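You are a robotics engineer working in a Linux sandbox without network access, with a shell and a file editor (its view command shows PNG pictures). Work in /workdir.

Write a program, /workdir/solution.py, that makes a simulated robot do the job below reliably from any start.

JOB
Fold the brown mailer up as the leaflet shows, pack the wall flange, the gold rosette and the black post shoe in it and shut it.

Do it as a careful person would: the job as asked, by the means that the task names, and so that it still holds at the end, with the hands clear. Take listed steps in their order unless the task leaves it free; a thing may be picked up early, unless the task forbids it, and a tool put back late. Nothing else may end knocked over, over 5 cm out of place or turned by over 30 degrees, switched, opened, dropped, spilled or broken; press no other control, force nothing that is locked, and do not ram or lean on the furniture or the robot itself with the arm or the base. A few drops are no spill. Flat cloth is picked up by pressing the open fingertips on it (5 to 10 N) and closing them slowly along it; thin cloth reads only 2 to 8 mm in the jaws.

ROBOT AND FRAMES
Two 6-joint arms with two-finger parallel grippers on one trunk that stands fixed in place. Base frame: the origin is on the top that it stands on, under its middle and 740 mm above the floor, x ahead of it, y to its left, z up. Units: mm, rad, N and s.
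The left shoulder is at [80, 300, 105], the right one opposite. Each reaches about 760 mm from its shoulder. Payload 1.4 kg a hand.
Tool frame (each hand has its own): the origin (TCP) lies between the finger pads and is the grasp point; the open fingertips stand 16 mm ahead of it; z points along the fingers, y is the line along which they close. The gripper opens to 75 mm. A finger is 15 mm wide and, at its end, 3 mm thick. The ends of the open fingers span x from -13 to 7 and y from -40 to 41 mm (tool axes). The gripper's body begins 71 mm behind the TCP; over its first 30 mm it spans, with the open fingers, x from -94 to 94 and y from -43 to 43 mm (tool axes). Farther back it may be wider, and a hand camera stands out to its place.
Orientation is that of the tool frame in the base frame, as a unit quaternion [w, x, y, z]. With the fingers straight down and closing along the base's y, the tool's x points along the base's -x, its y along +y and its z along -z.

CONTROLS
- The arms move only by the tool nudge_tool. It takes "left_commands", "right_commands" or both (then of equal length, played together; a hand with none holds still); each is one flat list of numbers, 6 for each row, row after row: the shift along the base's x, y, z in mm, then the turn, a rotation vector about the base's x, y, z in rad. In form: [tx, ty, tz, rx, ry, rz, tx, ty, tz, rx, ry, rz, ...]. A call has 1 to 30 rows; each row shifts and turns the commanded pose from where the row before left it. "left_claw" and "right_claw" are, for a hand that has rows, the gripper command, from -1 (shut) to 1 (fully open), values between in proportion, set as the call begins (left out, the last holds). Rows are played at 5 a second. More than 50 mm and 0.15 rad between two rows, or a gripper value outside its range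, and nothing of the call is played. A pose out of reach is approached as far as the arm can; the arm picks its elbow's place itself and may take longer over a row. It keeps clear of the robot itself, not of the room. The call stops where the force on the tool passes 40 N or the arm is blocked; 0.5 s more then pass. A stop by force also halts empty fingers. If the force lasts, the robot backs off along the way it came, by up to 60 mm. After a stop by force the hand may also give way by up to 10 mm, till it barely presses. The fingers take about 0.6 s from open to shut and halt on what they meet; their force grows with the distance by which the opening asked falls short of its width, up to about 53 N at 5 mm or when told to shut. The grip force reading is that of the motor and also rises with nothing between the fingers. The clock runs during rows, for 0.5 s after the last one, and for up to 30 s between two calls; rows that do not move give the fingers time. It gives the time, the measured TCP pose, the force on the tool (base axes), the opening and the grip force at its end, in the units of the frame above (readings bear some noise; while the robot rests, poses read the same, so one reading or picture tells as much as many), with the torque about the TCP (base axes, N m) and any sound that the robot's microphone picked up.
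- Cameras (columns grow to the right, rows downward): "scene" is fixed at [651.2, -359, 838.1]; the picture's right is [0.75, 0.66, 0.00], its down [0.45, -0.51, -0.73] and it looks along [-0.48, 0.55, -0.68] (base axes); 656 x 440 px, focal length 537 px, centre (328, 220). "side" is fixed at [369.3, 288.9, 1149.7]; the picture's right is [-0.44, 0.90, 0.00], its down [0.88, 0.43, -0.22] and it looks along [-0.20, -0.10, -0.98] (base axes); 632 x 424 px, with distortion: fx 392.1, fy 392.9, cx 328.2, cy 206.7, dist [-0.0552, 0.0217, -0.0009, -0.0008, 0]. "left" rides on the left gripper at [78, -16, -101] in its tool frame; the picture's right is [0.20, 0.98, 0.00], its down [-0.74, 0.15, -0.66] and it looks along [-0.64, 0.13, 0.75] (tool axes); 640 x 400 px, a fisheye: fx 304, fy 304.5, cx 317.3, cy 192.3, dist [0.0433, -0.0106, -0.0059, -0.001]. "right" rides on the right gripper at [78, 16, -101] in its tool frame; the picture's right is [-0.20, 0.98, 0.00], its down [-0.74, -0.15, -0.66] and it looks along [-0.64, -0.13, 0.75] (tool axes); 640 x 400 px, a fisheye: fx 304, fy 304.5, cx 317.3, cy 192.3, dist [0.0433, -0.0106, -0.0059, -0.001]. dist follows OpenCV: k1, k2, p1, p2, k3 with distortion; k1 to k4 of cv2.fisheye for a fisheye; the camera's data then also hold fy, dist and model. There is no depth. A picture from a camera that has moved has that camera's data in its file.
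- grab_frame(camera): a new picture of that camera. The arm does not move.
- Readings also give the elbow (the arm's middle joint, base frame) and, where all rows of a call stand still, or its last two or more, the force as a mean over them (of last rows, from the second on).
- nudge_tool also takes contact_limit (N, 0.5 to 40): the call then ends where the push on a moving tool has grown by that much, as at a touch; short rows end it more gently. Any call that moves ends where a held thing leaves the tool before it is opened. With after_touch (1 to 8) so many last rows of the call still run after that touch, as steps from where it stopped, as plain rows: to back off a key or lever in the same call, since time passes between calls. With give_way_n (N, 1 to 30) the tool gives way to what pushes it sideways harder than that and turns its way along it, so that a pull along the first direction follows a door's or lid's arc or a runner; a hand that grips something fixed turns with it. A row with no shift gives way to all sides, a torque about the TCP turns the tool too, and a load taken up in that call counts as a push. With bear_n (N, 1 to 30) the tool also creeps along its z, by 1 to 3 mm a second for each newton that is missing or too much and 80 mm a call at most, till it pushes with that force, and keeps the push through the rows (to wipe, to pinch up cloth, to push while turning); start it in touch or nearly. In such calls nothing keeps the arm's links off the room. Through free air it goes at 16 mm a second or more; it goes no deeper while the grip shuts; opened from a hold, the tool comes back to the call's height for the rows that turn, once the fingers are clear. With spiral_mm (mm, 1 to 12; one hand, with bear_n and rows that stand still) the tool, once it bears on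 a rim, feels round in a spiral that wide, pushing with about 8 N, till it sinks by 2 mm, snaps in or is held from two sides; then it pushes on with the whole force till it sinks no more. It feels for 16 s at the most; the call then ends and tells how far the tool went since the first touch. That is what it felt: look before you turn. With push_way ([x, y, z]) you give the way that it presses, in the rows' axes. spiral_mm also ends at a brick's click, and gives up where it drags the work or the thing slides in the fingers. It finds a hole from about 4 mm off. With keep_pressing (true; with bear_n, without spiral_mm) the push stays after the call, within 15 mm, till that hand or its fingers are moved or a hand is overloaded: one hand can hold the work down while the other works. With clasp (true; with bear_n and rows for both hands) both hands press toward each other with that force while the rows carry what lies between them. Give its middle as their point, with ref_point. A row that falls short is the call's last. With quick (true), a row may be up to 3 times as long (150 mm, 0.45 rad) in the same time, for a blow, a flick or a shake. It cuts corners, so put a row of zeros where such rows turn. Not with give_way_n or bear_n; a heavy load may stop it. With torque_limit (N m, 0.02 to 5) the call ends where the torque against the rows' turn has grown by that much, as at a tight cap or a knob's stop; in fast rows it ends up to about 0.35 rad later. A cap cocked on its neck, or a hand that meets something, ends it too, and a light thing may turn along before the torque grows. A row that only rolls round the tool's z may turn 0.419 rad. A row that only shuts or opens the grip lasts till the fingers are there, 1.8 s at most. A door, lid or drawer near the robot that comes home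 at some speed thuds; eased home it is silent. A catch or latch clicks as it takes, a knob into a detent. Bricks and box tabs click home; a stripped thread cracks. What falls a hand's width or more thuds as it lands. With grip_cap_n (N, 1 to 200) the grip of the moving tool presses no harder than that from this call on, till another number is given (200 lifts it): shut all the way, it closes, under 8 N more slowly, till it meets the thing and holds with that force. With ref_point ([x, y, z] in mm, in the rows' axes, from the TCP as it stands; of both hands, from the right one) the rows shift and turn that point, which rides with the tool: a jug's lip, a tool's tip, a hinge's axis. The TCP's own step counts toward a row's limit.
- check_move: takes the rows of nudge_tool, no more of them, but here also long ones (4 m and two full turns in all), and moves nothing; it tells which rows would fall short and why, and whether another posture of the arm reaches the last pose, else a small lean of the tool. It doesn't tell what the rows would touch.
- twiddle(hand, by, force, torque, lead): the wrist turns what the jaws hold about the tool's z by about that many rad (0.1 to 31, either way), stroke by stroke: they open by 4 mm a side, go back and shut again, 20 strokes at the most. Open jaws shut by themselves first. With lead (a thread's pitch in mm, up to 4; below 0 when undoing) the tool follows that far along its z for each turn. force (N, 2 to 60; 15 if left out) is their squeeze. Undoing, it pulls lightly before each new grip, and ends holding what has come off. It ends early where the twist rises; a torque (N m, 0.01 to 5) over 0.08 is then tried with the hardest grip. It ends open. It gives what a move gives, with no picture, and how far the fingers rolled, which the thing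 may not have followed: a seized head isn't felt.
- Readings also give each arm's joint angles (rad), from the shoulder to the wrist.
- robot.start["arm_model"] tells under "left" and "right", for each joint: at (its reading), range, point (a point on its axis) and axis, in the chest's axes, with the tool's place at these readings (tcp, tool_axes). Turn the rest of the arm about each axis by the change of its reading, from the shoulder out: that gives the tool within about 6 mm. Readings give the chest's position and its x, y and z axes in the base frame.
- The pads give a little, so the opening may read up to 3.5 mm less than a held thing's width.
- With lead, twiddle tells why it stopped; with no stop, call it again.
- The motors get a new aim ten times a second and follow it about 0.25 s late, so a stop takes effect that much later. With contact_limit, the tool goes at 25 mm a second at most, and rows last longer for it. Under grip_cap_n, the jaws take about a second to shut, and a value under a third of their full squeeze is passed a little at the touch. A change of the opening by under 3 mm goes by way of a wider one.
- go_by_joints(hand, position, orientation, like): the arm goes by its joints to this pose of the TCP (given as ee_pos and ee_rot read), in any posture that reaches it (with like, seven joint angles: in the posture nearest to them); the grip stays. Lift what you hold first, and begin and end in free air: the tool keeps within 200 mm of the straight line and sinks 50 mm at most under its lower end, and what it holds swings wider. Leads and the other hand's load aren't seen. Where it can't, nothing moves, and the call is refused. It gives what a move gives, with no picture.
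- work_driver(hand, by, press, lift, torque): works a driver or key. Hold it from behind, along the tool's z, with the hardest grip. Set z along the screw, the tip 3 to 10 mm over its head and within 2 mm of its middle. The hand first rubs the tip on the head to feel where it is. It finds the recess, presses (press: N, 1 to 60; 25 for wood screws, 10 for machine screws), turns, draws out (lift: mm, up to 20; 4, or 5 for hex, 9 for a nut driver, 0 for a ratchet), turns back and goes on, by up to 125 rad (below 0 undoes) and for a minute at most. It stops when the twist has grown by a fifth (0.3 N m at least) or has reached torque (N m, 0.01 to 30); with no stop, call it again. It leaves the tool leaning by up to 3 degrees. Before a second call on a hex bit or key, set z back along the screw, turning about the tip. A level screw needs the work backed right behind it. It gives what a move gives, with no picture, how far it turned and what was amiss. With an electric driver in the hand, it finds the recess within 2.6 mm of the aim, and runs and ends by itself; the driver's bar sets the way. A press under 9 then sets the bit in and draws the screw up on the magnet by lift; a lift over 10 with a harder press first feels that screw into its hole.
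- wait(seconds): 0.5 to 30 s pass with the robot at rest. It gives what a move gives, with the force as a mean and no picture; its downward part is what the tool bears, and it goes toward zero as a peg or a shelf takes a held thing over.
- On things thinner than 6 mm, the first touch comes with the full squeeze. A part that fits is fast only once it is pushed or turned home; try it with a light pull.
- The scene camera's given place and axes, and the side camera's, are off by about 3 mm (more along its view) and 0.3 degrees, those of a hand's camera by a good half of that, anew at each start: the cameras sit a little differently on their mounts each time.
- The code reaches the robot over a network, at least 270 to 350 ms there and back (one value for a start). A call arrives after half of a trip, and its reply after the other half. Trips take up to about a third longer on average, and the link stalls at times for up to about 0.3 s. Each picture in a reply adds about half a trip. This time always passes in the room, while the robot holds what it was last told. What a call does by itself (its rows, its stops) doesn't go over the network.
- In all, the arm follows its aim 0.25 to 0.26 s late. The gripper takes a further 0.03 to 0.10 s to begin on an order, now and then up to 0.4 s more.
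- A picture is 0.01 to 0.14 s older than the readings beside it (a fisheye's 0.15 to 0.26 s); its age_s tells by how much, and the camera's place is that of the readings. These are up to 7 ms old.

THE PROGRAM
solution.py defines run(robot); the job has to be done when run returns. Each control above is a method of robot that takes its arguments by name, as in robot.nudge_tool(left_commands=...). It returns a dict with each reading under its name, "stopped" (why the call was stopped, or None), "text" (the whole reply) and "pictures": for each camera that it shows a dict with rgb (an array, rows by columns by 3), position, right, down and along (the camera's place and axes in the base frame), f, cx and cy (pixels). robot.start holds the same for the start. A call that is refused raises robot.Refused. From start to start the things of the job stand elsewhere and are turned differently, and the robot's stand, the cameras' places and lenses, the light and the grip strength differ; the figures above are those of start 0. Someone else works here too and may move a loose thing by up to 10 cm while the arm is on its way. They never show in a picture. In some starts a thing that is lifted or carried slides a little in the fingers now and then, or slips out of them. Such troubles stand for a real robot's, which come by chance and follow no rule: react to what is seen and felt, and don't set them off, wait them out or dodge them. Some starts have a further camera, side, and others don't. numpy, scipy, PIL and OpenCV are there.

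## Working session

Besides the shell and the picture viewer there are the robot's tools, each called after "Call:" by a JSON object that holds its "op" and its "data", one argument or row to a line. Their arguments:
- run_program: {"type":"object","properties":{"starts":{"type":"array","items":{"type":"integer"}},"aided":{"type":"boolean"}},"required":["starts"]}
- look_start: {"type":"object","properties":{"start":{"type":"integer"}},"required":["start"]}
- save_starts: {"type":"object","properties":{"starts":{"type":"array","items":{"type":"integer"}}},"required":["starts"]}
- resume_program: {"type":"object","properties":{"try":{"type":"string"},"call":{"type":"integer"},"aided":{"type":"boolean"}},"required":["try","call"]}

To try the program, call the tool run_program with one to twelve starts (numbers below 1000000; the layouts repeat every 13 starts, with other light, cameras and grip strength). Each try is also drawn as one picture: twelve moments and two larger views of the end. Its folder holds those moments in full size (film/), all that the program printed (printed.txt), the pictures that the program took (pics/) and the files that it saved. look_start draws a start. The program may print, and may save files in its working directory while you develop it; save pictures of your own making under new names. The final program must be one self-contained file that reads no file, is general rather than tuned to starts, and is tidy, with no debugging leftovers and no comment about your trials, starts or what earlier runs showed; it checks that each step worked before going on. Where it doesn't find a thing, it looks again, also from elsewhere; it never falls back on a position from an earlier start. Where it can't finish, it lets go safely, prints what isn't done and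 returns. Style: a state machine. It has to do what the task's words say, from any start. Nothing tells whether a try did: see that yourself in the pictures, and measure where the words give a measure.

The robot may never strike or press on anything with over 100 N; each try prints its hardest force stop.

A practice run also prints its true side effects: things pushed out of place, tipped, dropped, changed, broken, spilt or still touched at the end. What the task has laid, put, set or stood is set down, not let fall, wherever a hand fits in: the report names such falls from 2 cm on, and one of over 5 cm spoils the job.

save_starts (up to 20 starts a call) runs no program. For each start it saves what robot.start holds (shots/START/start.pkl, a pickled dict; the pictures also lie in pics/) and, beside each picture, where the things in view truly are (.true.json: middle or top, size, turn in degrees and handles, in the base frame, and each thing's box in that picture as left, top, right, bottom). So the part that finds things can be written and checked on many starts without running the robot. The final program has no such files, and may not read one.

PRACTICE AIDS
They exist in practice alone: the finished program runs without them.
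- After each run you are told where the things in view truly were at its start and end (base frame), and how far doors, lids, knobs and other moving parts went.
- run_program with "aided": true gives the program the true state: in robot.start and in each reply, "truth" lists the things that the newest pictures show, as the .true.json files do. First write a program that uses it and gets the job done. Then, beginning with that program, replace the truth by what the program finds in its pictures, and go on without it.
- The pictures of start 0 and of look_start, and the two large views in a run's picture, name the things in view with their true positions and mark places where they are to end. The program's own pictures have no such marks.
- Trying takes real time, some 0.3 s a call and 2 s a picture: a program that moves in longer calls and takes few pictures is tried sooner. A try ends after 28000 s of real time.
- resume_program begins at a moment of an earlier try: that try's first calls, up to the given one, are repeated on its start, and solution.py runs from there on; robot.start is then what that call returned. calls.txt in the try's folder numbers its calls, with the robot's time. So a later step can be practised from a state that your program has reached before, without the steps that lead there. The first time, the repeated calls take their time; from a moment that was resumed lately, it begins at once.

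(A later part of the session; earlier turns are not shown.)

```bash
cd /workdir; cat src/m5_body.py src/m6_ops.py
```

```text
# -------------------------------------------------------------------------------------- motion

@dataclass
class Push:
    """A pose to be kept while the hand pushes with a force, at the fingertip offset along its y."""
    pose: np.ndarray
    force: np.ndarray
    offset: float = 0.0


class Body:
    """Moves the arms through true poses and keeps their readings."""

    def __init__(self, robot, world):
        self.robot = robot
        self.arms = {hand: Arm(hand) for hand in HANDS}
        self.planner = Planner(self.arms, world)
        self.reply = None
        self.read(robot.start)
        for arm in self.arms.values():
            arm.aim = arm.q

    def read(self, reply):
        self.reply = reply
        for hand, arm in self.arms.items():
            w, x, y, z = reply[hand + "_ee_rot"]
            tcp = frame(Rotation.from_quat([x, y, z, w]).as_matrix(), reply[hand + "_ee_pos"])
            arm.q = backward(hand, tcp @ TCP_TO_TIPS)[0]
            arm.opening = reply[hand + "_gripper_width"]
            arm.force = np.array(reply[hand + "_ft_force"])

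    def wait(self, seconds):
        self.read(self.robot.wait(seconds=seconds))

    def aim_for(self, hand, target):
        """The soft joints push as hard as their aim lies beyond where they are."""
        pose = target.pose if isinstance(target, Push) else target
        q, margin = self.arms[hand].solve(pose)
        if margin < -4:
            raise Setback("a pose is out of reach")
        if isinstance(target, Push):
            links = self.arms[hand].links(q)
            q = q + joint_torques(links, target.force, pose[:3, 3] + target.offset * pose[:3, 1]) / STIFFNESS
        return np.clip(q, JOINT_LOW + 0.003, JOINT_HIGH - 0.003)

    def play(self, aims, openings=None, step=45.0, **options):
        """Take the arms through lists of joint angles; tells whether they got through."""
        count = max(len(path) for path in aims.values())
        paths = {h: np.array([self.arms[h].aim, *path] + [path[-1]] * (count - len(path))) for h, path in aims.items()}
        rows = {h: [path[0]] for h, path in paths.items()}
        for i in range(count):
            for parts in itertools.count(1):
                legs = {h: along(path[i], path[i + 1], np.arange(parts + 1) / parts) for h, path in paths.items()}
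                steps = np.vstack([self.commands(h, leg) for h, leg in legs.items()])
                if norm(steps[:, :3]).max() < step and norm(steps[:, 3:]).max() < 0.14 * min(1, 0.3 + step / 45):
                    break
            for h, leg in legs.items():
                rows[h] += list(leg[1:])
        for first in range(0, len(rows[next(iter(rows))]) - 1, 30):
            call = dict(options)
            for h, path in rows.items():
                part = np.array(path[first:first + 31])
                call[h + "_commands"] = self.commands(h, part).ravel().tolist()
                self.arms[h].aim = part[-1]
                if openings and h in openings:
                    call[h + "_claw"] = float(np.clip(openings[h] / 37.5 - 1, -1, 1))
            self.read(self.robot.nudge_tool(**call))
            if self.reply["stopped"]:
                for h in rows:
                    self.arms[h].aim = self.arms[h].q
                return False
            if any("out of reach" in key for key in self.reply):
                return False
        return True

    @staticmethod
    def commands(hand, q):
        tcp = forward(hand, q).pose @ inverse(TCP_TO_TIPS)
        spin = rotvec(tcp[1:, :3, :3] @ np.swapaxes(tcp[:-1, :3, :3], 1, 2))
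        return np.hstack([np.diff(tcp[:, :3, 3], axis=0), spin])

    def move_both(self, targets, openings=None, **options):
        aims = {hand: [self.aim_for(hand, t) for t in path] for hand, path in targets.items()}
        if not self.play(aims, openings, **options):
            raise Setback("a move was stopped")

    def move(self, hand, *targets, opening=None, **options):
        self.move_both({hand: targets}, None if opening is None else {hand: opening}, **options)

    def grip(self, openings, force=200):
        """Set the fingers of the hands named and give them time; returns nothing, the arms hold the openings."""
        self.play({hand: [self.arms[hand].aim] * 3 for hand in openings}, openings, grip_cap_n=force)

    def touch_down(self, hand, pose):
        """Lower the fingertips lightly onto what is expected at pose; returns how much higher they came to rest."""
        self.move(hand, raised(pose, 8), raised(pose, -7), step=12)
        return self.arms[hand].pose[2, 3] - pose[2, 3] - 0.5

    def travel(self, hand, pose, opening=None):
        """Go round whatever is in the way to a pose in free air."""
        arm, goal = self.arms[hand], self.aim_for(hand, pose)
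        if not self.play({hand: self.planner.route(hand, goal)}, None if opening is None else {hand: opening}):
            raise Setback("the arm was stopped on its way")
        if np.abs(arm.q - goal).max() > 0.022:       # an earlier stop has shifted the aim
            arm.aim = arm.q
            self.play({hand: [goal]})

    def park(self, hand):
        heading = vec(cos(28), SIGN[hand] * sin(28), 0)
        rest = hand_at(vec(60, 300 * SIGN[hand], 150) + 300 * heading, EZ, -heading, 25)
        if norm(self.arms[hand].pose[:3, 3] - rest[:3, 3]) > 40:
            self.travel(hand, rest)


# ------------------------------------------------------------------------------- folding steps

FLAP_LENGTH = {"front": 70.5, "back ear": 52.0, "front ear": 52.0, "inner": 69.0}
FLAP_SPOTS = {"front": (-78, -45, 45, 78), "back ear": (0,), "inner": (0,)}     # along the hinge


def kind(name):
    return name if isinstance(name, str) else name[0]


def backed(pose, distance):
    """The hand drawn back along its fingers."""
    return pose @ shift((0, 0, -distance))


def raised(pose, height):
    return shift(height * EZ) @ pose


def flap_angle(angles, name):
    """The slope of a flap that lies on the table; an inner wall hangs on three creases."""
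    if kind(name) == "inner":
        return sum(angles[part, name[1]] for part in ("outer", "top", "inner"))
    return angles[name]


def prise_ways(world, name):
    """One fingertip presses on the crease, the other nips the flap's edge, and the hand rolls over."""
    panel, span = PANELS[name], FLAP_LENGTH[kind(name)] * cos(flap_angle(world.angles, name))
    opening = min(75.0, span + 10)
    inset = max(opening - span - 5, 1)
    ways = []
    for hand, spot, side, tilt, roll in itertools.product(HANDS, FLAP_SPOTS[kind(name)], (1, -1), (0, 15, 30), (50, 42, 34)):
        pivot = panel.hinge + spot * panel.axis - inset * panel.out + CARD / 2 * EZ
        level = hand_at(pivot + opening / 2 * panel.out, EZ, side * panel.axis, tilt)
        keys = [(raised(level, 45), opening, world.angles)]
        keys += [(turn(panel.axis, a, pivot) @ level, opening, world.having({name: world.angles[name] + a})) for a in (0, roll)]
        ways.append(stroke(hand, keys, (name, panel.parent, "base"), (50 - roll) / 2 + tilt / 8, press=(0, 25, 25),
                           name=name, level=level, pivot=pivot, opening=opening, span=span, roll=roll))
    return [ways]


def prise(job, way):
    name, level, pivot, opening, span = (way.how[key] for key in ("name", "level", "pivot", "opening", "span"))
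    body, arm, box, panel, hand = job.body, job.body.arms[way.hand], job.world.pose, PANELS[name], way.hand
    inward = -np.sign(level[:3, 1] @ panel.out)
    force = -25 * EZ - 2 * box[:3, :3] @ panel.out
    down = turn(panel.axis, -2.2, pivot) @ level
    body.travel(hand, box @ raised(down, 45), opening)
    down = raised(down, body.touch_down(hand, box @ down))
    body.move(hand, Push(box @ down, force, 0.45 * inward * opening), step=12)
    down = shift((span / 2 - 2 - (down[:3, 3] - panel.hinge) @ panel.out) * panel.out) @ down
    body.move(hand, *[Push(box @ down, force, 0.45 * inward * span)] * 4, opening=span - 4, grip_cap_n=25)
    body.grip({hand: 0}, 16)
    if arm.opening < span - 12:
        body.move(hand, box @ down, box @ raised(down, 30), opening=opening)
        raise Setback("the fingertip missed the flap's edge")
    pivot = down[:3, 3] - span / 2 * panel.out
    rolled = [box @ turn(panel.axis, a, pivot) @ down for a in np.linspace(6, way.how["roll"] + 2, 8)]
    body.move(hand, *[Push(pose, force, inward * span / 2) for pose in rolled])
    body.wait(2.5)
    body.move(hand, *[Push(rolled[-1], -15 * EZ, inward * span / 2)] * 2, rolled[-1], opening=span + 10, grip_cap_n=200)
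    body.move(hand, backed(rolled[-1], 15), raised(backed(rolled[-1], 30), 25))
    job.world.angles[name] = set_after(job.world.angles[name] + way.how["roll"])


def hold_on(name, point, heading, side):
    """The hand on the flat blank with a point of a panel between its pads and its wrist off along heading."""
    panel = PANELS[name]
    up = cos(heading) * panel.out + sin(heading) * panel.axis
    return hand_at(panel.hinge + point[0] * panel.out + point[1] * panel.axis, up, side * np.cross(up, EZ))


def clasping(hand, name, hold, states, opening=24.0, approach=45.0, touched=(), penalty=0.0, **how):
    """A stroke in which the hand takes a panel between its pads and leads it through these hinge angles."""
    poses = [unfold(angles)[name] @ hold for angles in states]
    keys = [(backed(poses[0], approach), opening, states[0]), (poses[0], opening, states[0])]
    keys += [(pose, 3.0, angles) for pose, angles in zip(poses[1:], states[1:])]
    return stroke(hand, keys, (name, *touched), penalty, name=name, hold=hold, opening=opening, approach=approach, **how)


def flap_holds(name, overlap):
    """Ways to hold a flap that stands up from the table, with how far the hand is tilted."""
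    depth = FLAP_LENGTH[kind(name)] - overlap
    return [(hold_on(name, (depth, spot), 0, side) @ turn(EY, -tilt), tilt)
            for spot in FLAP_SPOTS[kind(name)] for side in (1, -1) for tilt in (0, 15, 30)]


def crease_ways(world, name, rest):
    """Take a raised flap between the pads and bend it so far that it springs back to rest, or part of that way."""
    panel, length, slope = PANELS[name], FLAP_LENGTH[kind(name)], world.angles[name]
    ways = []
    for (askew, penalty), part in itertools.product(((0, 0), (14, 0), (26, 0), (36, 3), (45, 10)), (False, True)):
        first, last = slope + askew, 108 if part else held_for(rest)
        overlap = min(26, (length * sin(slope) - 6) / sin(first))
        if not 42 < first < 100 or overlap < 8 or (part and slope > 52):
            continue
        opening = overlap * np.tan(np.radians(askew)) + 19
        edge = [length * (cos(a) * panel.out + sin(a) * EZ) for a in (slope, first)]
        inward = cos(first) * EZ - sin(first) * panel.out
        offset = shift(edge[0] - edge[1] + (opening / 2 - 9) * inward)
        states = [world.having({name: a}) for a in (first, (first + last) / 2, last)]
        for hand, (hold, tilt) in itertools.product(HANDS, flap_holds(name, overlap)):
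            poses = [unfold(angles)[name] @ hold for angles in states]
            keys = [(backed(offset @ poses[0], 40), opening, world.angles), (offset @ poses[0], opening, world.angles)]
            keys += [(pose, CARD, angles) for pose, angles in zip(poses, states)]
            ways.append(stroke(hand, keys, (name,), penalty + 7 * part + tilt / 8, name=name, hold=hold,
                               opening=opening, first=first, last=last))
    return [ways]


def crease(job, way):
    body, world, hand = job.body, job.world, way.hand
    name, hold, last = way.how["name"], way.how["hold"], way.how["last"]
    above, astride, goal = world.pose @ way.poses[:3]
    body.travel(hand, above, way.how["opening"])
    body.move(hand, astride, astride, *blend(astride, goal, 3), step=20)
    pinch(job, hand, CARD)
    world.angles[name] = way.how["first"]
    lead(job, hand, name, hold, {name: last}, press=3)
    body.wait(5)
    lead(job, hand, name, hold, {name: set_after(last)})
    let_go(job, hand)


def pinch(job, hand, thickness, force=200):
    """Close the pads, lightly at first, and check that they hold something as thick as expected."""
    job.body.grip({hand: 0}, 15)
    job.body.grip({hand: 0}, force)
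    if abs(job.body.arms[hand].opening + 0.7 - thickness) > 1.0 + thickness / 6:
        let_go(job, hand, 25 + thickness)
        raise Setback("the card is not between the pads")


def lead(job, hand, name, hold, goal, press=0.0, **options):
    """Lead the held panel to other hinge angles."""
    world = job.world
    steps = int(max(abs(goal[k] - world.angles[k]) for k in goal) // 8) + 1
    states = [world.having({k: world.angles[k] + (a - world.angles[k]) * (i + 1) / steps for k, a in goal.items()})
              for i in range(steps)]
    job.body.move(hand, *[Push(world.pose @ unfold(a)[name] @ hold, -press * EZ) for a in states], **options)
    world.angles.update(goal)


def let_go(job, hand, opening=26.0, distance=45.0):
    body = job.body
    body.grip({hand: opening})
    pose = body.arms[hand].pose
    body.move(hand, backed(pose, distance / 2), backed(pose, distance))


# ------------------------------------------------------------------------ holding and sliding

def is_locked(angles, s):
    return angles["outer", s] > 80 and angles["top", s] + angles["inner", s] > 170


def wall_holds(world, s, **how):
    """Ways to take a finished side wall, three layers thick, from above."""
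    ways = []
    for hand, y, camera, tilt in itertools.product(HANDS, (-15, 10), (-EY, EY), (0, 20, 35, 50)):
        pose = hand_at(vec(s * 95, y, 44), EZ, camera, tilt * -camera[1])
        keys = [(backed(pose, 45), 36, world.angles), (pose, 36, world.angles)]
        touched = [(part, s) for part in ("outer", "top", "inner", "front ear", "back ear")]
        ways.append(stroke(hand, keys, touched, tilt / 20, opening=36.0, thickness=10.0, **how))
    return ways


def sliding_holds(world):
    """Ways to take hold of something that stands up from the mailer, to slide it by."""
    angles, ways = world.angles, []
    for s in (1, -1):
        if is_locked(angles, s):
            ways += wall_holds(world, s)
    if ways:
        return ways
    for name in ["front"] + [("back ear", s) for s in (1, -1) if angles["back"] < 8]:
        if 55 < angles[name] < 105:
            ways += [clasping(hand, name, hold, [angles], penalty=tilt / 8, thickness=CARD)
                     for hand in HANDS for hold, tilt in flap_holds(name, 26)]
    return ways


def take_hold(job, way):
    """Close the pads on an upright wall; returns the hand's pose in the mailer's axes."""
    body, world, hand = job.body, job.world, way.hand
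    above, hold = world.pose @ way.poses[[0, -1]]
    body.travel(hand, above, way.how["opening"])
    body.move(hand, hold, step=20)
    pinch(job, hand, way.how["thickness"], 40)
    pose = body.arms[hand].pose
    world.place[:2] += ((pose - hold)[:3, 3] @ hold[:3, 1]) * hold[:2, 1]
    return inverse(world.pose) @ pose


def slide(job, way, path):
    """Slide the mailer through the places of a path."""
    job.body.park(OTHER[way.hand])
    hold = take_hold(job, way)
    path = path.copy()
    path[:, 2] = np.unwrap(path[:, 2], period=360)
    path[1:-1] = (path[:-2] + 2 * path[1:-1] + path[2:]) / 4
    job.body.move(way.hand, *[Push(on_table(place) @ hold, -0.5 * EZ) for place in path[1:]], step=18)
    job.world.place = (path[-1] + (0, 0, wrap(path[-1, 2]) - path[-1, 2]))
    let_go(job, way.hand, way.how["opening"])


def pressing_ways(world):
    """Ways to pin the blank to the table with the open fingertips."""
    spots = [("base", x, 15) for x in (-50, 50)] + [("back", x, 95) for x in (-45, 45)] + [("lid", 0, 180)]
    spots += [(("outer", s), s * 132, 0) for s in (1, -1)]
    ways = []
    for hand, (name, x, y), heading, tilt in itertools.product(HANDS, spots, range(0, 360, 45), (0, 25)):
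        if abs(unfold(world.angles)[name][2, 2]) > cos(4):
            pose = hand_at(vec(x, y, CARD), EZ, vec(cos(heading), sin(heading), 0), tilt)
            keys = [(raised(pose, 60), 50, world.angles), (pose, 50, world.angles)]
            ways.append(stroke(hand, keys, (name, "base", "back", "lid"), tilt / 8, press=(0, 18)))
    return ways


def press_down(job, way):
    above, pose = job.world.pose @ way.poses
    job.body.travel(way.hand, above, 50)
    job.body.move(way.hand, Push(raised(pose, job.body.touch_down(way.hand, pose)), -18 * EZ), step=15)


def lift_off(job, way):
    pose = job.body.arms[way.hand].pose
    job.body.move(way.hand, pose, raised(pose, 15), raised(pose, 60), step=20)


# --------------------------------------------------------------------------- ears and back wall

def front_ear_ways(world, s, rest):
    """Take a front ear from above and swing it in, all the way or, where the wrist runs out, part of it."""
    name, ways = ("front ear", s), []
    first = world.angles[name]
    for hand, side, tilt, part in itertools.product(HANDS, (1, -1), (0, 15, 30), (False, True)):
        if not (part and first > 25):
            last = 95 if part else held_for(rest)
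            hold = hold_on(name, (34, s * 10), s * (90 - tilt), side)
            states = [world.having({name: a}) for a in np.linspace(first, last, 5)]
            ways.append(clasping(hand, name, hold, states, penalty=8 * part, last=last, thickness=CARD))
    return [ways, pressing_ways(world)]


def clasp(job, way):
    """Close the pads on a panel as it stands; returns the hold in the panel's axes."""
    body, world, hand, name = job.body, job.world, way.hand, way.how["name"]
    above, pose = world.pose @ way.poses[:2]
    body.travel(hand, above, way.how["opening"])
    body.move(hand, pose, step=20)
    pinch(job, hand, CARD)
    return way.how["hold"]


def fold_front_ear(job, way, holder):
    name, last = way.how["name"], way.how["last"]
    press_down(job, holder)
    hold = clasp(job, way)
    lead(job, way.hand, name, hold, {name: last})
    job.body.wait(5)
    lead(job, way.hand, name, hold, {name: set_after(last)})
    let_go(job, way.hand)
    lift_off(job, holder)


def back_wall_ways(world, sides, goals):
    """Take a folded back ear from above and swing the back wall up by it."""
    ways, first = [], world.angles["back"]
    for hand, s, side, last, lean in itertools.product(HANDS, sides, (1, -1), goals, (20, 35, 50, 65)):
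        name = ("back ear", s)
        hold = hold_on(name, (32, -s * 12), s * (lean - last), side)
        states = [world.having({name: 90, "back": a}) for a in np.linspace(first, last, 3)]
        ways.append(clasping(hand, name, hold, states, penalty=(max(goals) - last) / 4, last=last, lean=lean))
    return ways


def raise_back_wall(job, way):
    name, last = way.how["name"], way.how["last"]
    hold = clasp(job, way)
    job.world.angles[name] = 90
    lead(job, way.hand, name, hold, {"back": last}, press=4)
    job.body.wait(5)
    lead(job, way.hand, name, hold, {"back": set_after(last)}, press=2)
    let_go(job, way.hand)


# ---------------------------------------------------------------------------------- side walls

def side_hand(s, x, z, lean, tilt, opening, finger):
    """The hand across a side wall with its inner (1) or outer (-1) fingertip at x, z; it leans out and tilts to the front."""
    up, across = vec(s * sin(lean), 0, cos(lean)), vec(s * cos(lean), 0, -sin(lean))
    return hand_at(vec(s * x, 4 - 0.25 * z, z) + finger * opening / 2 * across, up, -EY, tilt)


def roll_in_ways(world, s):
    """Scoop the flap up with shut fingers, then open them across it and fold the inner wall down between them."""
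    upright = world.having({"back": 90})
    ways = []
    for hand, low, high, early, tilt in itertools.product(HANDS, (45, 30), (45, 35, 25), (0, 15, 30), (20, 30, 40)):
        half = (early + tilt) / 2
        # (x, z, lean, tilt, opening, finger) of the hand; (outer wall, inner wall's slope) that go with it
        course = [((268, 50, low, early, 0, 1), (0, 20)), ((250, 6, low, early, 0, 1), (0, 20)),
                  ((226, 8, low, early, 0, 1), (5, 28)), ((217, 42, low, early, 0, 1), (15, 42)),
                  ((190, 78, (low + high) / 2, half, 0, 1), (32, 60)), ((150, 98, high, tilt, 0, 1), (50, 80)),
                  ((110, 104, high, tilt, 68, 1), (68, 112)), ((78, 92, high, tilt, 68, 1), (75, 152)),
                  ((103, 42, high * 0.8, tilt, 58, -1), (88, 178)), ((103, 24, 10, tilt, 46, -1), (88, 225)),
                  ((103, 24, 0, tilt, 20, -1), (88, 260))]
        keys = [(side_hand(s, *at), at[4], {**upright, ("outer", s): outer, ("top", s): (slope - outer) / 2, ("inner", s): (slope - outer) / 2})
                for at, (outer, slope) in course]
        keys.append((backed(keys[-1][0], 70), 30, keys[-1][2]))
        touched = [(part, s) for part in ("outer", "top", "inner", "front ear", "back ear")]
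        ways.append(stroke(hand, keys, touched, (90 - low - high) / 6, s=s, low=low, high=high, early=early, tilt=tilt,
                           openings=[key[1] for key in keys]))
    if is_locked(world.angles, -s):
        return [ways, wall_holds(world, -s)]
    return [ways, back_wall_ways(world, (-s,), (90,))]
```

```bash
cd /workdir; cat dev/h.py dev/t11.py dev/t13.py dev/load.py solution.py last.sh mont.py; cat dev/lib1.py dev/lib2.py dev/cam.py
```

```text
"""dev harness: truth-based looks, logging"""
import sys,os,pickle,glob,time,traceback
sys.path.insert(0,'/workdir/dev')
from load import load
load(globals())
np.set_printoptions(precision=1,suppress=True,linewidth=200)
LOG=open('log.txt','w')
def log(*a): print(*a,file=LOG,flush=True)
NAMES={'front wall':'front','back wall':'back','lid':'lid','tuck flap':'tuck'}
for w,s in (('left',-1),('right',1)):
    for a,b in (('front ear','front ear'),('back ear','back ear'),('outer wall','outer'),('wall top','top'),('inner wall','inner'),('lid wing','wing')): NAMES[w+' '+a]=(b,s)
def short(n): return n if isinstance(n,str) else ('R' if n[1]>0 else 'L')+{'front ear':'Fe','back ear':'Be','outer':'o','top':'t','inner':'i','wing':'w'}[n[0]]
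def fmt(a,seen=None): return ' '.join(f"{short(n)}={v:.0f}{'' if seen is None or n in seen else '?'}" for n,v in a.items() if abs(v)>1)
class Spy:
    def __init__(s,r): s.r=r; s.n=0; s.start=dict(r.start); s.Refused=r.Refused; s.shots=[]; s.tag=''; s.last=r.start
    def __getattr__(s,n):
        def f(**k):
            r=getattr(s.r,n)(**k); s.n+=1
            if 'left_ee_pos' in r: s.last=r
            if n=='nudge_tool':
                ex={a:str(b)[:200] for a,b in r.items() if b and('out of reach' in a or a=='stopped' or 'sound' in a or 'heard' in a)}
                s.job.body.read(r); log(s.n,*[s.job.tips(h) for h in HANDS if h+'_commands' in k],ex or '')
                if 'click' in r['text'] or 'thud' in r['text']: log('   SOUND',[l for l in r['text'].split('\n') if 'click' in l or 'thud' in l])
            if n=='grab_frame':
                c=k['camera']; p=r['pictures'][c]
                pickle.dump(dict(cam=c,tag=s.tag,pic=p,truth=r.get('truth'),read={a:b for a,b in s.last.items() if a not in('pictures','truth','text')}),open(f'p{s.n:03d}.pkl','wb'))
                cv2.imwrite(f's{s.n:03d}_{c}_{s.tag}.png',p['rgb'][:,:,::-1])
            return r
        return f
class Dev:
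    def __init__(s,robot):
        s.robot=Spy(robot); s.robot.job=s; s.world=World(); s.truth={}
        s.start=int(os.getcwd().split('start')[-1].split('_')[0]); resumed='arm_model' not in robot.start
        if 'left_ee_pos' not in s.robot.start: s.robot.start=s.robot.wait(seconds=.5)
        s.body=Body(s.robot,s.world); s.planner=s.body.planner
        for h,x in pickle.load(open(f'/workdir/dev/cal{s.start}.pkl','rb')).items(): s.body.arms[h].offsets=x
        s.note(robot.start.get('truth') or [])
        for f in glob.glob(f'/workdir/shots/{s.start}/pics/*.true.json'):
            import json
            for t in json.load(open(f))['things']:
                if t['name']=='gold rosette': s.world.board=on_table([*t['centre'][:2],t['yaw']])
    def tips(s,h):
        a=s.body.arms[h]; B=np.eye(4) if s.world.place is None else s.world.pose; P=inverse(B)@a.pose; t=carry(P,np.array([[0,a.opening/2,0],[0,-a.opening/2,0]]))
        f=lambda v,d=0:','.join(f'{x:.{d}f}' for x in v)
        return f"{h[0].upper()} ({f(t[0,:2])},{t[0,2]:.1f})({f(t[1,:2])},{t[1,2]:.1f}) up({f(-P[:3,2],2)}) F({f(B[:3,:3].T@a.force)}) w{a.opening:.1f}"
    def note(s,T):
        seen=set()
        for t in T:
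            s.truth[t['name']]=t; n=NAMES.get(t['name'].replace('brown mailer ',''))
            if n: s.world.angles[n]=t['now']; seen.add(n)
            if t['name']=='brown mailer': s.world.place=vec(*t['centre'][:2],t['yaw']); seen.add('base')
        return seen
    def look(s,tag='',cams=('side','scene'),keep=False):
        s.robot.tag=tag; seen=set(); old=(None if s.world.place is None else s.world.place.copy(),dict(s.world.angles))
        for c in cams: seen|=s.note(s.robot.grab_frame(camera=c)['truth'])
        log('   STATE',s.robot.n,tag,s.world.place,'tilt',s.truth['brown mailer']['tilt'],'' if 'base' in seen else 'OLD',fmt(s.world.angles,seen))
        if keep: s.world.place=old[0]; s.world.angles.update(old[1])
    def choose(s,roles,tag=''):
        t=time.time(); sc,ch=s.planner.rate(roles,s.world.place[None])
        if ch[0] is None: raise Setback(('no way',tag,[max(w.merit for w in r) for r in roles]))
        log('   WAY',tag,sc.round(1),[(w.hand,round(float(w.merit),1),{k:round(float(v),1) for k,v in w.how.items() if np.isscalar(v) and not isinstance(v,str)},w.poses[1 if len(w.poses)>1 else 0][:3,3]) for w in ch[0]],f'{time.time()-t:.1f}s')
        return ch[0]
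    def err(s,h,pose):
        e=s.body.arms[h].pose; log('   err',h,s.world.pose[:3,:3].T@(e[:3,3]-pose[:3,3]),s.world.pose[:3,:3].T@np.degrees(rotvec(e[:3,:3]@pose[:3,:3].T)))
def guarded(f):
    def run(robot):
        j=Dev(robot)
        try: f(j)
        except Exception as e:
            log('STOP',repr(e),[(os.path.basename(x.filename),x.lineno) for x in traceback.extract_tb(e.__traceback__)]); j.look('stop')
    return run
def arrange(j,make,tag,good=12,bonus=None):
    roles=make(); sc,ch=j.planner.rate(roles,j.world.place[None])
    if sc[0]<good and sliding_holds(j.world):
        t=time.time(); F=Floor(j.planner,sliding_holds(j.world)); cells=np.argwhere((F.effort<1e5)&(F.room>5)); P=F.grid[tuple(cells.T)]
        s2=j.planner.rate(roles,P)[0]; v=np.minimum(s2,22)-0.08*F.effort[tuple(cells.T)]+(0 if bonus is None else bonus(P)); v[s2<=0]=-99; i=v.argmax()
        log('   MOVE',tag,'here',sc.round(1),'to',P[i],s2[i].round(1),f'{time.time()-t:.0f}s')
        for way,path in F.legs(tuple(cells[i])):
            log('   leg',way.hand,way.how.get('name'),len(path),path[0],path[-1]); slide(j,way,path); j.body.park(way.hand); j.look('moved')
        roles=make()
    ch=j.choose(roles,tag)
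    for h in HANDS:
        if h not in [w.hand for w in ch]: j.body.park(h)
    return ch

def attempt(j,f,*a):
    try: f(j,*a)
    except Setback as e:
        log('   SETBACK',e)
        for h in HANDS:
            if h in [w.hand for w in a]:
                j.body.grip({h:max(30,j.body.arms[h].opening+10)}); j.body.play({h:[j.body.arms[h].aim+j.body.aim_for(h,backed(j.body.arms[h].pose,45))-j.body.arms[h].q]})
def fold(j,n,rest):
    w=j.world
    def ways():
        r=prise_ways(w,n)[0] if flap_angle(w.angles,n)<42 else []
        if rest and w.angles[n]>14:
            for x in r: x.merit=min(x.merit,12+x.merit/10)
            r=r+crease_ways(w,n,rest)[0]
        return [r]
    for k in range(6):
        if flap_angle(w.angles,n)>(rest-8 if rest else 14): break
        way=arrange(j,ways,short(n))[0]
        attempt(j,prise if 'roll' in way.how else crease,way); j.look('f',(way.hand,'side'))
from h import *
import json
LAY={}
for s in range(13):
    for f in glob.glob(f'/workdir/shots/{s}/pics/*.true.json'):
        for t in json.load(open(f))['things']:
            if t['name']=='brown mailer': LAY.setdefault(s,{})['p']=vec(*t['centre'][:2],t['yaw'])
            if t['name']=='gold rosette': LAY.setdefault(s,{})['b']=on_table([*t['centre'][:2],t['yaw']])
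def mk(s=None):
    w=World(); w.board=None if s is None else LAY[s]['b']; return w,Planner({h:Arm(h) for h in HANDS},w)
if __name__=='__main__':
    w,p=mk(); P=np.array([LAY[s]['p'] for s in range(13)])
    for n in ('front',('back ear',1),('back ear',-1),('inner',1),('inner',-1)):
        t=time.time(); a=p.rate(prise_ways(w,n),P); b=p.rate(crease_ways(w,n,88),P)
        print(n,round(time.time()-t,1)); print('  prise ',a[0].round(),[c and c[0].hand[0]+str(c[0].how['roll']) for c in a[1]]); print('  crease',b[0].round(),[c and c[0].hand[0] for c in b[1]])
        print('  room  ',w.standing_room(P,w.having({n:60})).round())
from t12 import *
def detail(way,place):
    poses=on_table(place)@way.poses; q,sl=p.arms[way.hand].solve(poses); L=forward(way.hand,q); g=guarded_points(way.hand,L)
    print('   ',way.hand,round(way.merit),{k:v for k,v in way.how.items() if np.isscalar(v)},'\n      ik',(3*sl).round().astype(int),'body',body_gap(way.hand,L).round().astype(int),'room',int(w.room_gap(g).min()+10)); return g
if __name__=='__main__':
  r=roll_in_ways(w,1)
  for place in ([220,0,-90],[220,-50,-70],[200,-50,-50],[260,0,-80],[240,50,-60]):
    place=vec(*place); print(place); a=p.rate(r[:1],place[None]); b=p.rate([[x for x in r[1] if x.hand=='left']],place[None])
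    wa=a[1][0][0] if a[1][0] else [x for x in r[0] if x.hand=='right' and x.how['tilt']==30][0]
    ga=detail(wa,place)
    if b[1][0]: gb=detail(b[1][0][0],place); print('      apart',arms_gap(ga,gb[-1:]).round())
import glob
def source(pat='m*.py'): return ''.join(open(f).read() for f in sorted(glob.glob('/workdir/src/'+pat)))
def load(g,pat='m*.py'):
    for f in sorted(glob.glob('/workdir/src/'+pat)): exec(compile(open(f).read(),f,'exec'),g)
import sys; sys.path.insert(0,'/workdir/dev')
from h import *
@guarded
def run(j):
    j.look('a'); w=j.world
    fold(j,('inner',1),0)
    fold(j,'front',87)
    for s in (1,-1):
        for k in range(2):
            if w.angles['front ear',s]<80:
                attempt(j,fold_front_ear,*arrange(j,lambda:front_ear_ways(w,s,90),'fe')); j.look('fe')
    way=arrange(j,lambda:[back_wall_ways(w,(1,-1),(55,70,85))],'bw')[0]; raise_back_wall(j,way); j.look('bw')
#!/bin/bash
# usage: last.sh [cols scale glob]
d=$(ls -d /workdir/runs/* | tail -1); echo $d
sed -E "s, R\[[^]]*\] F\[[^]]*\] w75 $,," $d/log.txt > /tmp/l.txt; cut -c1-${W:-260} /tmp/l.txt | sed -e 's/the force on the tool changed by as much.*/touch/' | grep -E "${G:-.}"
[ -n "$1" ] && python3 /workdir/mont.py /workdir/v/a.png $1 $2 $d/s${3:-??_*}.png
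import sys,cv2,numpy as np
def mont(files,out,cols=3,scale=1.0):
    ims=[cv2.imread(f) for f in files]
    ims=[i for i in ims if i is not None]
    h=max(i.shape[0] for i in ims); w=max(i.shape[1] for i in ims)
    rows=(len(ims)+cols-1)//cols
    M=np.zeros((rows*h,cols*w,3),np.uint8)
    for k,i in enumerate(ims):
        M[(k//cols)*h:(k//cols)*h+i.shape[0],(k%cols)*w:(k%cols)*w+i.shape[1]]=i
    if scale!=1: M=cv2.resize(M,None,fx=scale,fy=scale,interpolation=cv2.INTER_AREA if scale<1 else cv2.INTER_CUBIC)
    cv2.imwrite(out,M)
if __name__=='__main__':
    mont(sys.argv[4:],sys.argv[1],int(sys.argv[2]),float(sys.argv[3]))
from lib0 import *
from cam import *
from scipy.ndimage import map_coordinates
KQ=np.array([80,80,80,10,10,10.])
half=[(0,-117),(7,-120),(10,-127),(95,-127),(95,-125.5),(123,-123.5),(147,-108.5),(147,-63),(143,-59.5),(98,-57),(169,-57.5),(169,-53),(176,-53),(245,-48),(245,-41),(248.5,-41),(248.5,-19),(245,-19),(245,19),(248.5,19),(248.5,41),(245,41),(245,48),(176,53),(169,53),(169,57.5),(98,57),(143,59.5),(147,63),(147,108.5),(123,123.5),(95,125.5),(87,130.5),(97,132),(108,136.5),(120,144),(127,150),(140,165),(149,177.5),(149,208),(87,229.5),(87,237),(82.5,237),(82.5,281),(77,295),(62.5,301),(0,301)]
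poly=np.array(half+[(-x,y) for x,y in half[::-1]],float)
pts=[];nr=[]
for a,b in zip(poly,np.roll(poly,-1,0)):
    L=np.linalg.norm(b-a)
    if L<8: continue
    d=(b-a)/L
    for t in np.arange(3,L-2,4):
        q=a+d*t
        if 50<abs(q[1])<60 and 95<abs(q[0])<150: continue
        pts.append([*q,3]); nr.append([d[1],-d[0],0])
pts=np.array(pts); nr=np.array(nr)
def fitflat(p,O,B):
    g=cv2.GaussianBlur(p['rgb'].astype(np.float32),(0,0),0.8); g=np.log(g[...,0]+g[...,1]+10)
    dark=cv2.dilate(((p['rgb'][...,0].astype(int)-p['rgb'][...,2]<18)).astype(np.uint8),np.ones((5,5)))
    R=camR(p)@B; c=B.T@(p['position']-O)
    for rng in (25,25,16,10,6,4,3,2,2):
        f=lambda x,X: lens(p,(X-c-x[:3])@(R@Ro.from_rotvec(x[3:]/200).as_matrix().T).T)
        z=np.zeros(6); uv=f(z,pts); t=f(z,pts+np.cross([0,0,1],nr))-uv; n=np.stack([t[:,1],-t[:,0]],1); n/=np.linalg.norm(n,axis=1)[:,None]+1e-9
        n*=np.sign(((f(z,pts+nr)-uv)*n).sum(1))[:,None]
        s=np.arange(-rng,rng+.1,.25); S=uv[:,None]+s[None,:,None]*n[:,None]
        G=lambda S:map_coordinates(g,[S[...,1],S[...,0]],order=1,mode='nearest')
        e=G(S-n[:,None])-G(S+n[:,None]); D=map_coordinates(dark,[S[...,1],S[...,0]],order=0,mode='constant',cval=1); e[D>0]=0
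        k=e.argmax(1); r=s[k]; ok=(e.max(1)>0.12)&(k>0)&(k<len(s)-1)
        J=np.stack([((f(np.eye(6)[i]*.1,pts)-uv)*n).sum(1)*10 for i in range(6)],1)[ok]; r=r[ok]; x=np.zeros(6)
        for it in range(15):
            w=1/(1+((r-J@x)/max(.6,rng/5))**2)**2 if it else np.ones(len(r))
            x=np.linalg.solve(J.T@(J*w[:,None])+np.eye(6)*(.02*rng**2 if rng>8 else .01),J.T@(w*r))
        c=c+x[:3]; R=R@Ro.from_rotvec(x[3:]/200).as_matrix().T
    return c,R,ok.sum(),np.median(abs(r))
def loaded(h,pose,F,tip=(0,0,0),M=(0,0,0)):
    q,m=ik(h,*pose); J=jac(h,q,tip)
    return fk(h,q+(J[:3].T@np.asarray(F,float)/1000+J[3:].T@np.asarray(M,float))/KQ)
class Bot(Bot):
    def __init__(s,robot):
        super().__init__(robot); s.fix={h:(np.zeros(3),np.eye(3)) for h in SIGN}
    def calib(s,h):
        """tool-frame correction: true = read * fix"""
        s.last=s.r.wait(seconds=0.5); p=s.shot(h,'cal'); c,R,n,res=fitflat(p,s.O,s.B)
        D=(s.B@R.T)@camR(p); pr,Rr=s.pose(h)
        pt=s.W(c)+D@(pr-p['position']); Rt=D@Rr
        s.fix[h]=(Rr.T@(pt-pr),Rr.T@Rt)
        log('   CAL',h,n,round(res,2),pt-pr,np.degrees(rv(D)))
    def true(s,h):
        p,R=s.pose(h); d,E=s.fix[h]; return p+R@d,R@E
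    def aim(s,h,pose,F=None,tip=(0,0,0)):
        d,E=s.fix[h]; R=pose[1]@E.T; g=(pose[0]-R@d,R)
        return g if F is None else loaded(h,g,F,tip)
    def tipat(s,h,tip):
        p,R=s.true(h); return s.B.T@(p+R@np.array(tip,float)-s.O)
from lib1 import *
import lib0, glob, os
from scipy.optimize import least_squares
L,R='left','right'
class Stop(Exception): pass
def grav(h,q):
    f=fk(h,q,True); s=SIGN[h]; g=np.zeros(6)
    M=[(1.2,(f['sh']+f['el'])/2,1),(1.0,(f['el']+f['j4'])/2,2),(.45,(f['j4']+f['w'])/2,3),(.4,f['w'],4),(.7,f['p']-f['T']@[0,0,90],5)]
    ax=[None,(f['sh'],f['R2'][:,1]),(f['el'],f['R2'][:,1]),(f['j4'],f['R2'][:,1]),(f['w'],s*f['R4'][:,2])]
    for j in range(1,5):
        for m,c,k in M:
            if k>=j: g[j]+=9.81e-3*m*np.cross(ax[j][1],c-ax[j][0])[2]
    return g
SAG=np.radians([0,.065,.065,.45,.45,0])
def tfk(h,q,x):
    p,T=fk(h,q+x[:6]-SAG*grav(h,q)); return p+x[6:9],T
def tik(h,pose,x):
    q,m=ik(h,pose[0]-x[6:9],pose[1])
    if q is None: raise RuntimeError(('unreach',h,pose[0]))
    return q-x[:6]+SAG*grav(h,q)
def fitarm(h,d):
    sig=np.r_[np.radians([.5,.5,.5,3,3,3]),8,8,3]
    def res(x):
        r=[]
        for q,pt,Rt in d:
            p,T=tfk(h,q,x*sig); r+=[*(p-pt),*(rv(T@Rt.T)*150)]
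        return np.r_[r,x]
    return least_squares(res,np.zeros(9),loss='soft_l1').x*sig
def loadcal(start):
    D=pickle.load(open(sorted(glob.glob(f'/workdir/runs/*_start{start}/cal.pkl'))[-1],'rb'))
    return {h:fitarm(h,[(ik(h,u[2],u[3])[0],u[4],u[5]) for u in D if u[0]==h and u[6]>120 and u[7]<.5]) for h in SIGN}
class Bot(Bot):
    def __init__(s,robot):
        super().__init__(robot); s.start=int(os.getcwd().split('start')[-1].split('_')[0]); s.cal=loadcal(s.start)
        s.goal={h:s.true(h) for h in SIGN}; s.load={h:np.zeros(6) for h in SIGN}; s.trim={h:np.zeros(6) for h in SIGN}; s.off={h:np.zeros(6) for h in SIGN}
    def q(s,h): return ik(h,*s.pose(h))[0]
    def true(s,h): return tfk(h,s.q(h),s.cal[h])
    def w(s,h): return s.last[h+'_gripper_width']
    def order(s,h,pose,F=None,tip=(0,0,16)):
        q=tik(h,pose,s.cal[h])+s.trim[h]
        if F is not None: q=q+jac(h,q,tip)[:3].T@np.asarray(F,float)/1000/KQ
        return q
    def run(s,paths,claw=None,**k):
        """paths: hand -> list of (true pose, F, tip); interpolated in joint space to fit the row limits"""
        n=max(len(p) for p in paths.values()); Q={}
        for h,p in paths.items():
            p=[u if len(u)==3 else (u,None,(0,0,16)) for u in p]; p=p+[p[-1]]*(n-len(p))
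            Q[h]=np.array([ik(h,*s.cmd[h])[0]]+[s.order(h,*u) for u in p]); s.goal[h]=p[-1][0]
        out={h:[] for h in paths}; st=k.pop('step',45); tn=k.pop('turn',.14)
        for i in range(n):
            for m in range(1,200):
                S={h:[fk(h,Q[h][i]+(Q[h][i+1]-Q[h][i])*j/m) for j in range(m+1)] for h in Q}
                if all(np.linalg.norm(u[0]-v[0])<st and np.linalg.norm(rv(u[1]@v[1].T))<tn for P in S.values() for u,v in zip(P,P[1:])): break
            for h in Q: out[h]+=S[h][1:]
        for h in out:
            m=[ik(h,*u) for u in out[h]]; i=int(np.argmin([x[1] for x in m]))
            if m[i][1]<-.01: raise Stop(('ik',h,i,len(m),out[h][i][0],np.degrees(m[i][0]) if m[i][0] is not None else None))
        r=s.play(out,claw,**k)
        if any('out of reach' in x for x in r): raise Stop('short')
        return r
    def to(s,h,pose,F=None,tip=(0,0,16),claw=None,lin=False,**k):
        P=line(s.goal[h],pose,25,.14) if lin else [pose]
        return s.run({h:[(u,F,tip) for u in P]},None if claw is None else {h:claw},**k)
    def up(s,h,d,**k): return s.to(h,(s.goal[h][0]+np.array(d,float),s.goal[h][1]),lin=True,**k)
    def grip(s,h,w,n=2,**k): return s.play({h:[s.cmd[h]]*n},{h:max(-1,w/37.5-1)},**k)
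    def err(s,h,tip=(0,0,16)):
        p,T=s.true(h); g=s.goal[h]; e=s.B.T@(p+T@tip-g[0]-g[1]@tip); a=np.degrees(s.B.T@rv(T@g[1].T)); log('      err',h,e,a); return e
    def tipat(s,h,tip):
        p,T=s.true(h); return s.B.T@(p+T@np.array(tip,float)-s.O)
    def look(s,tag='',cams=('side',)):
        for c in cams: s.shot(c,tag)
        m=s.truth['brown mailer']; seen={x['name'].replace('brown mailer ','') for u in s.shots[-len(cams):] for x in u['truth']}
        s.ang={SHORT[n]:x['now'] for n,x in s.truth.items() if 'now' in x}
        log('   STATE',len(s.shots)-1,tag,m['centre'],m['yaw'],m['tilt'],'' if 'brown mailer' in seen else 'OLD',' '.join(f"{SHORT[n]}={x['now']:.0f}{'' if n in seen else '?'}" for n,x in s.truth.items() if 'now' in x and abs(x['now'])>1))
        s.frame()
def margin(h,poses):
    return min(ik(h,*u)[1] for u in poses)
def RX(a): return rx(np.radians(a))
def RY(a): return ry(np.radians(a))
def RZ(a): return rz(np.radians(a))

def guarded(f):
    def run(robot):
        b=Bot(robot)
        try: f(b)
        except (Stop,RuntimeError) as e:
            import traceback; log('STOP',e,[x.lineno for x in traceback.extract_tb(e.__traceback__) if 'solution' in x.filename]); b.look('stop',('scene','side'))
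    return run
TIP=np.array([-3,0,16.])
from shape import spheres
def clear(h,pose,w=75):
    q,m=ik(h,*pose)
    if q is None: return -1,0,0,0
    P,r,k=spheres(h,fk(h,q,True),w); a=k<5
    pole=(np.hypot(P[:,0],P[:,1])-r-np.where(P[:,2]<90,50,20)).min()
    base=(np.hypot(np.hypot(P[a,0]-60,P[a,1]-300*SIGN[h]),np.maximum(0,P[a,2]-125))-r[a]).min()
    return m,pole,base,(P[k>0,2]-r[k>0]).min()
def worst(h,poses):
    c=np.array([clear(h,u[0] if len(u)==3 else u) for u in poses]).min(0); c[0]=np.degrees(c[0]); return c
import guard
A=np.array
def score(b,h,P):
    o=R if h==L else L; qo=b.q(o); m=[]
    for u in P:
        q,g=ik(h,*(u[0] if len(u)==3 else u))
        if q is None: return A([-99,0,0.])
        m.append([np.degrees(g),guard.body(h,q),guard.arms(*((q,qo) if h==L else (qo,q)))])
    return np.min(m,0)
def best(b,h,opts):
    m=[score(b,h,o) for o in opts]; i=int(np.argmax([min(u[0]*3,u[1],u[2]) for u in m])); log('   opts',h,len(opts),i,m[i].round()); return opts[i]
import numpy as np, cv2
def camR(p): return np.array([p['right'],p['down'],p['along']],float)
def lens(p,c):
    """camera-frame points -> pixels"""
    c=np.asarray(c,float); x,y,z=c[...,0],c[...,1],c[...,2]
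    fy=p.get('fy',p['f']); d=p.get('dist')
    if p.get('model')=='fisheye':
        r=np.hypot(x,y)+1e-9; t=np.arctan2(r,z); t2=t*t
        k=t*(1+t2*(d[0]+t2*(d[1]+t2*(d[2]+t2*d[3]))))/r
        k=np.where(t>1.35,1e3,k)
        u,v=x*k,y*k
    else:
        z=np.where(z<1,1e-3,z); u,v=x/z,y/z
        if d is not None:
            r2=np.minimum(u*u+v*v,2.0); k=1+r2*(d[0]+r2*(d[1]+r2*d[4]))
            u,v=u*k+2*d[2]*u*v+d[3]*(r2+2*u*u),v*k+d[2]*(r2+2*v*v)+2*d[3]*u*v
    return np.stack([p['f']*u+p['cx'],fy*v+p['cy']],-1)
def project(p,X): return lens(p,(np.asarray(X,float)-p['position'])@camR(p).T)
def ray(p,uv):
    uv=np.asarray(uv,float); fy=p.get('fy',p['f']); d=p.get('dist')
    a=np.stack([(uv[...,0]-p['cx'])/p['f'],(uv[...,1]-p['cy'])/fy],-1)
    if p.get('model')=='fisheye':
        r=np.linalg.norm(a,axis=-1)+1e-12; t=r.copy()
        for _ in range(12):
            t2=t*t; t=r/(1+t2*(d[0]+t2*(d[1]+t2*(d[2]+t2*d[3]))))
        c=np.concatenate([a*(np.sin(t)/r)[...,None],np.cos(t)[...,None]],-1)
    else:
        c=np.concatenate([a,np.ones_like(a[...,:1])],-1)
        if d is not None:
            for _ in range(8):
                e=lens(p,c*1000)-uv; c[...,0]-=e[...,0]/p['f']; c[...,1]-=e[...,1]/fy
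        c/=np.linalg.norm(c,axis=-1,keepdims=True)
    return c@camR(p)
def onplane(p,uv,z):
    r=ray(p,uv); return p['position']+r*((z-p['position'][2])/r[...,2:3])
def ortho(p,o,ex,ey,xs,ys):
    X=np.asarray(o,float)+xs[None,:,None]*np.asarray(ex,float)+ys[:,None,None]*np.asarray(ey,float)
    uv=project(p,X).astype(np.float32)
    return cv2.remap(p['rgb'],uv[...,0],uv[...,1],cv2.INTER_CUBIC)
```

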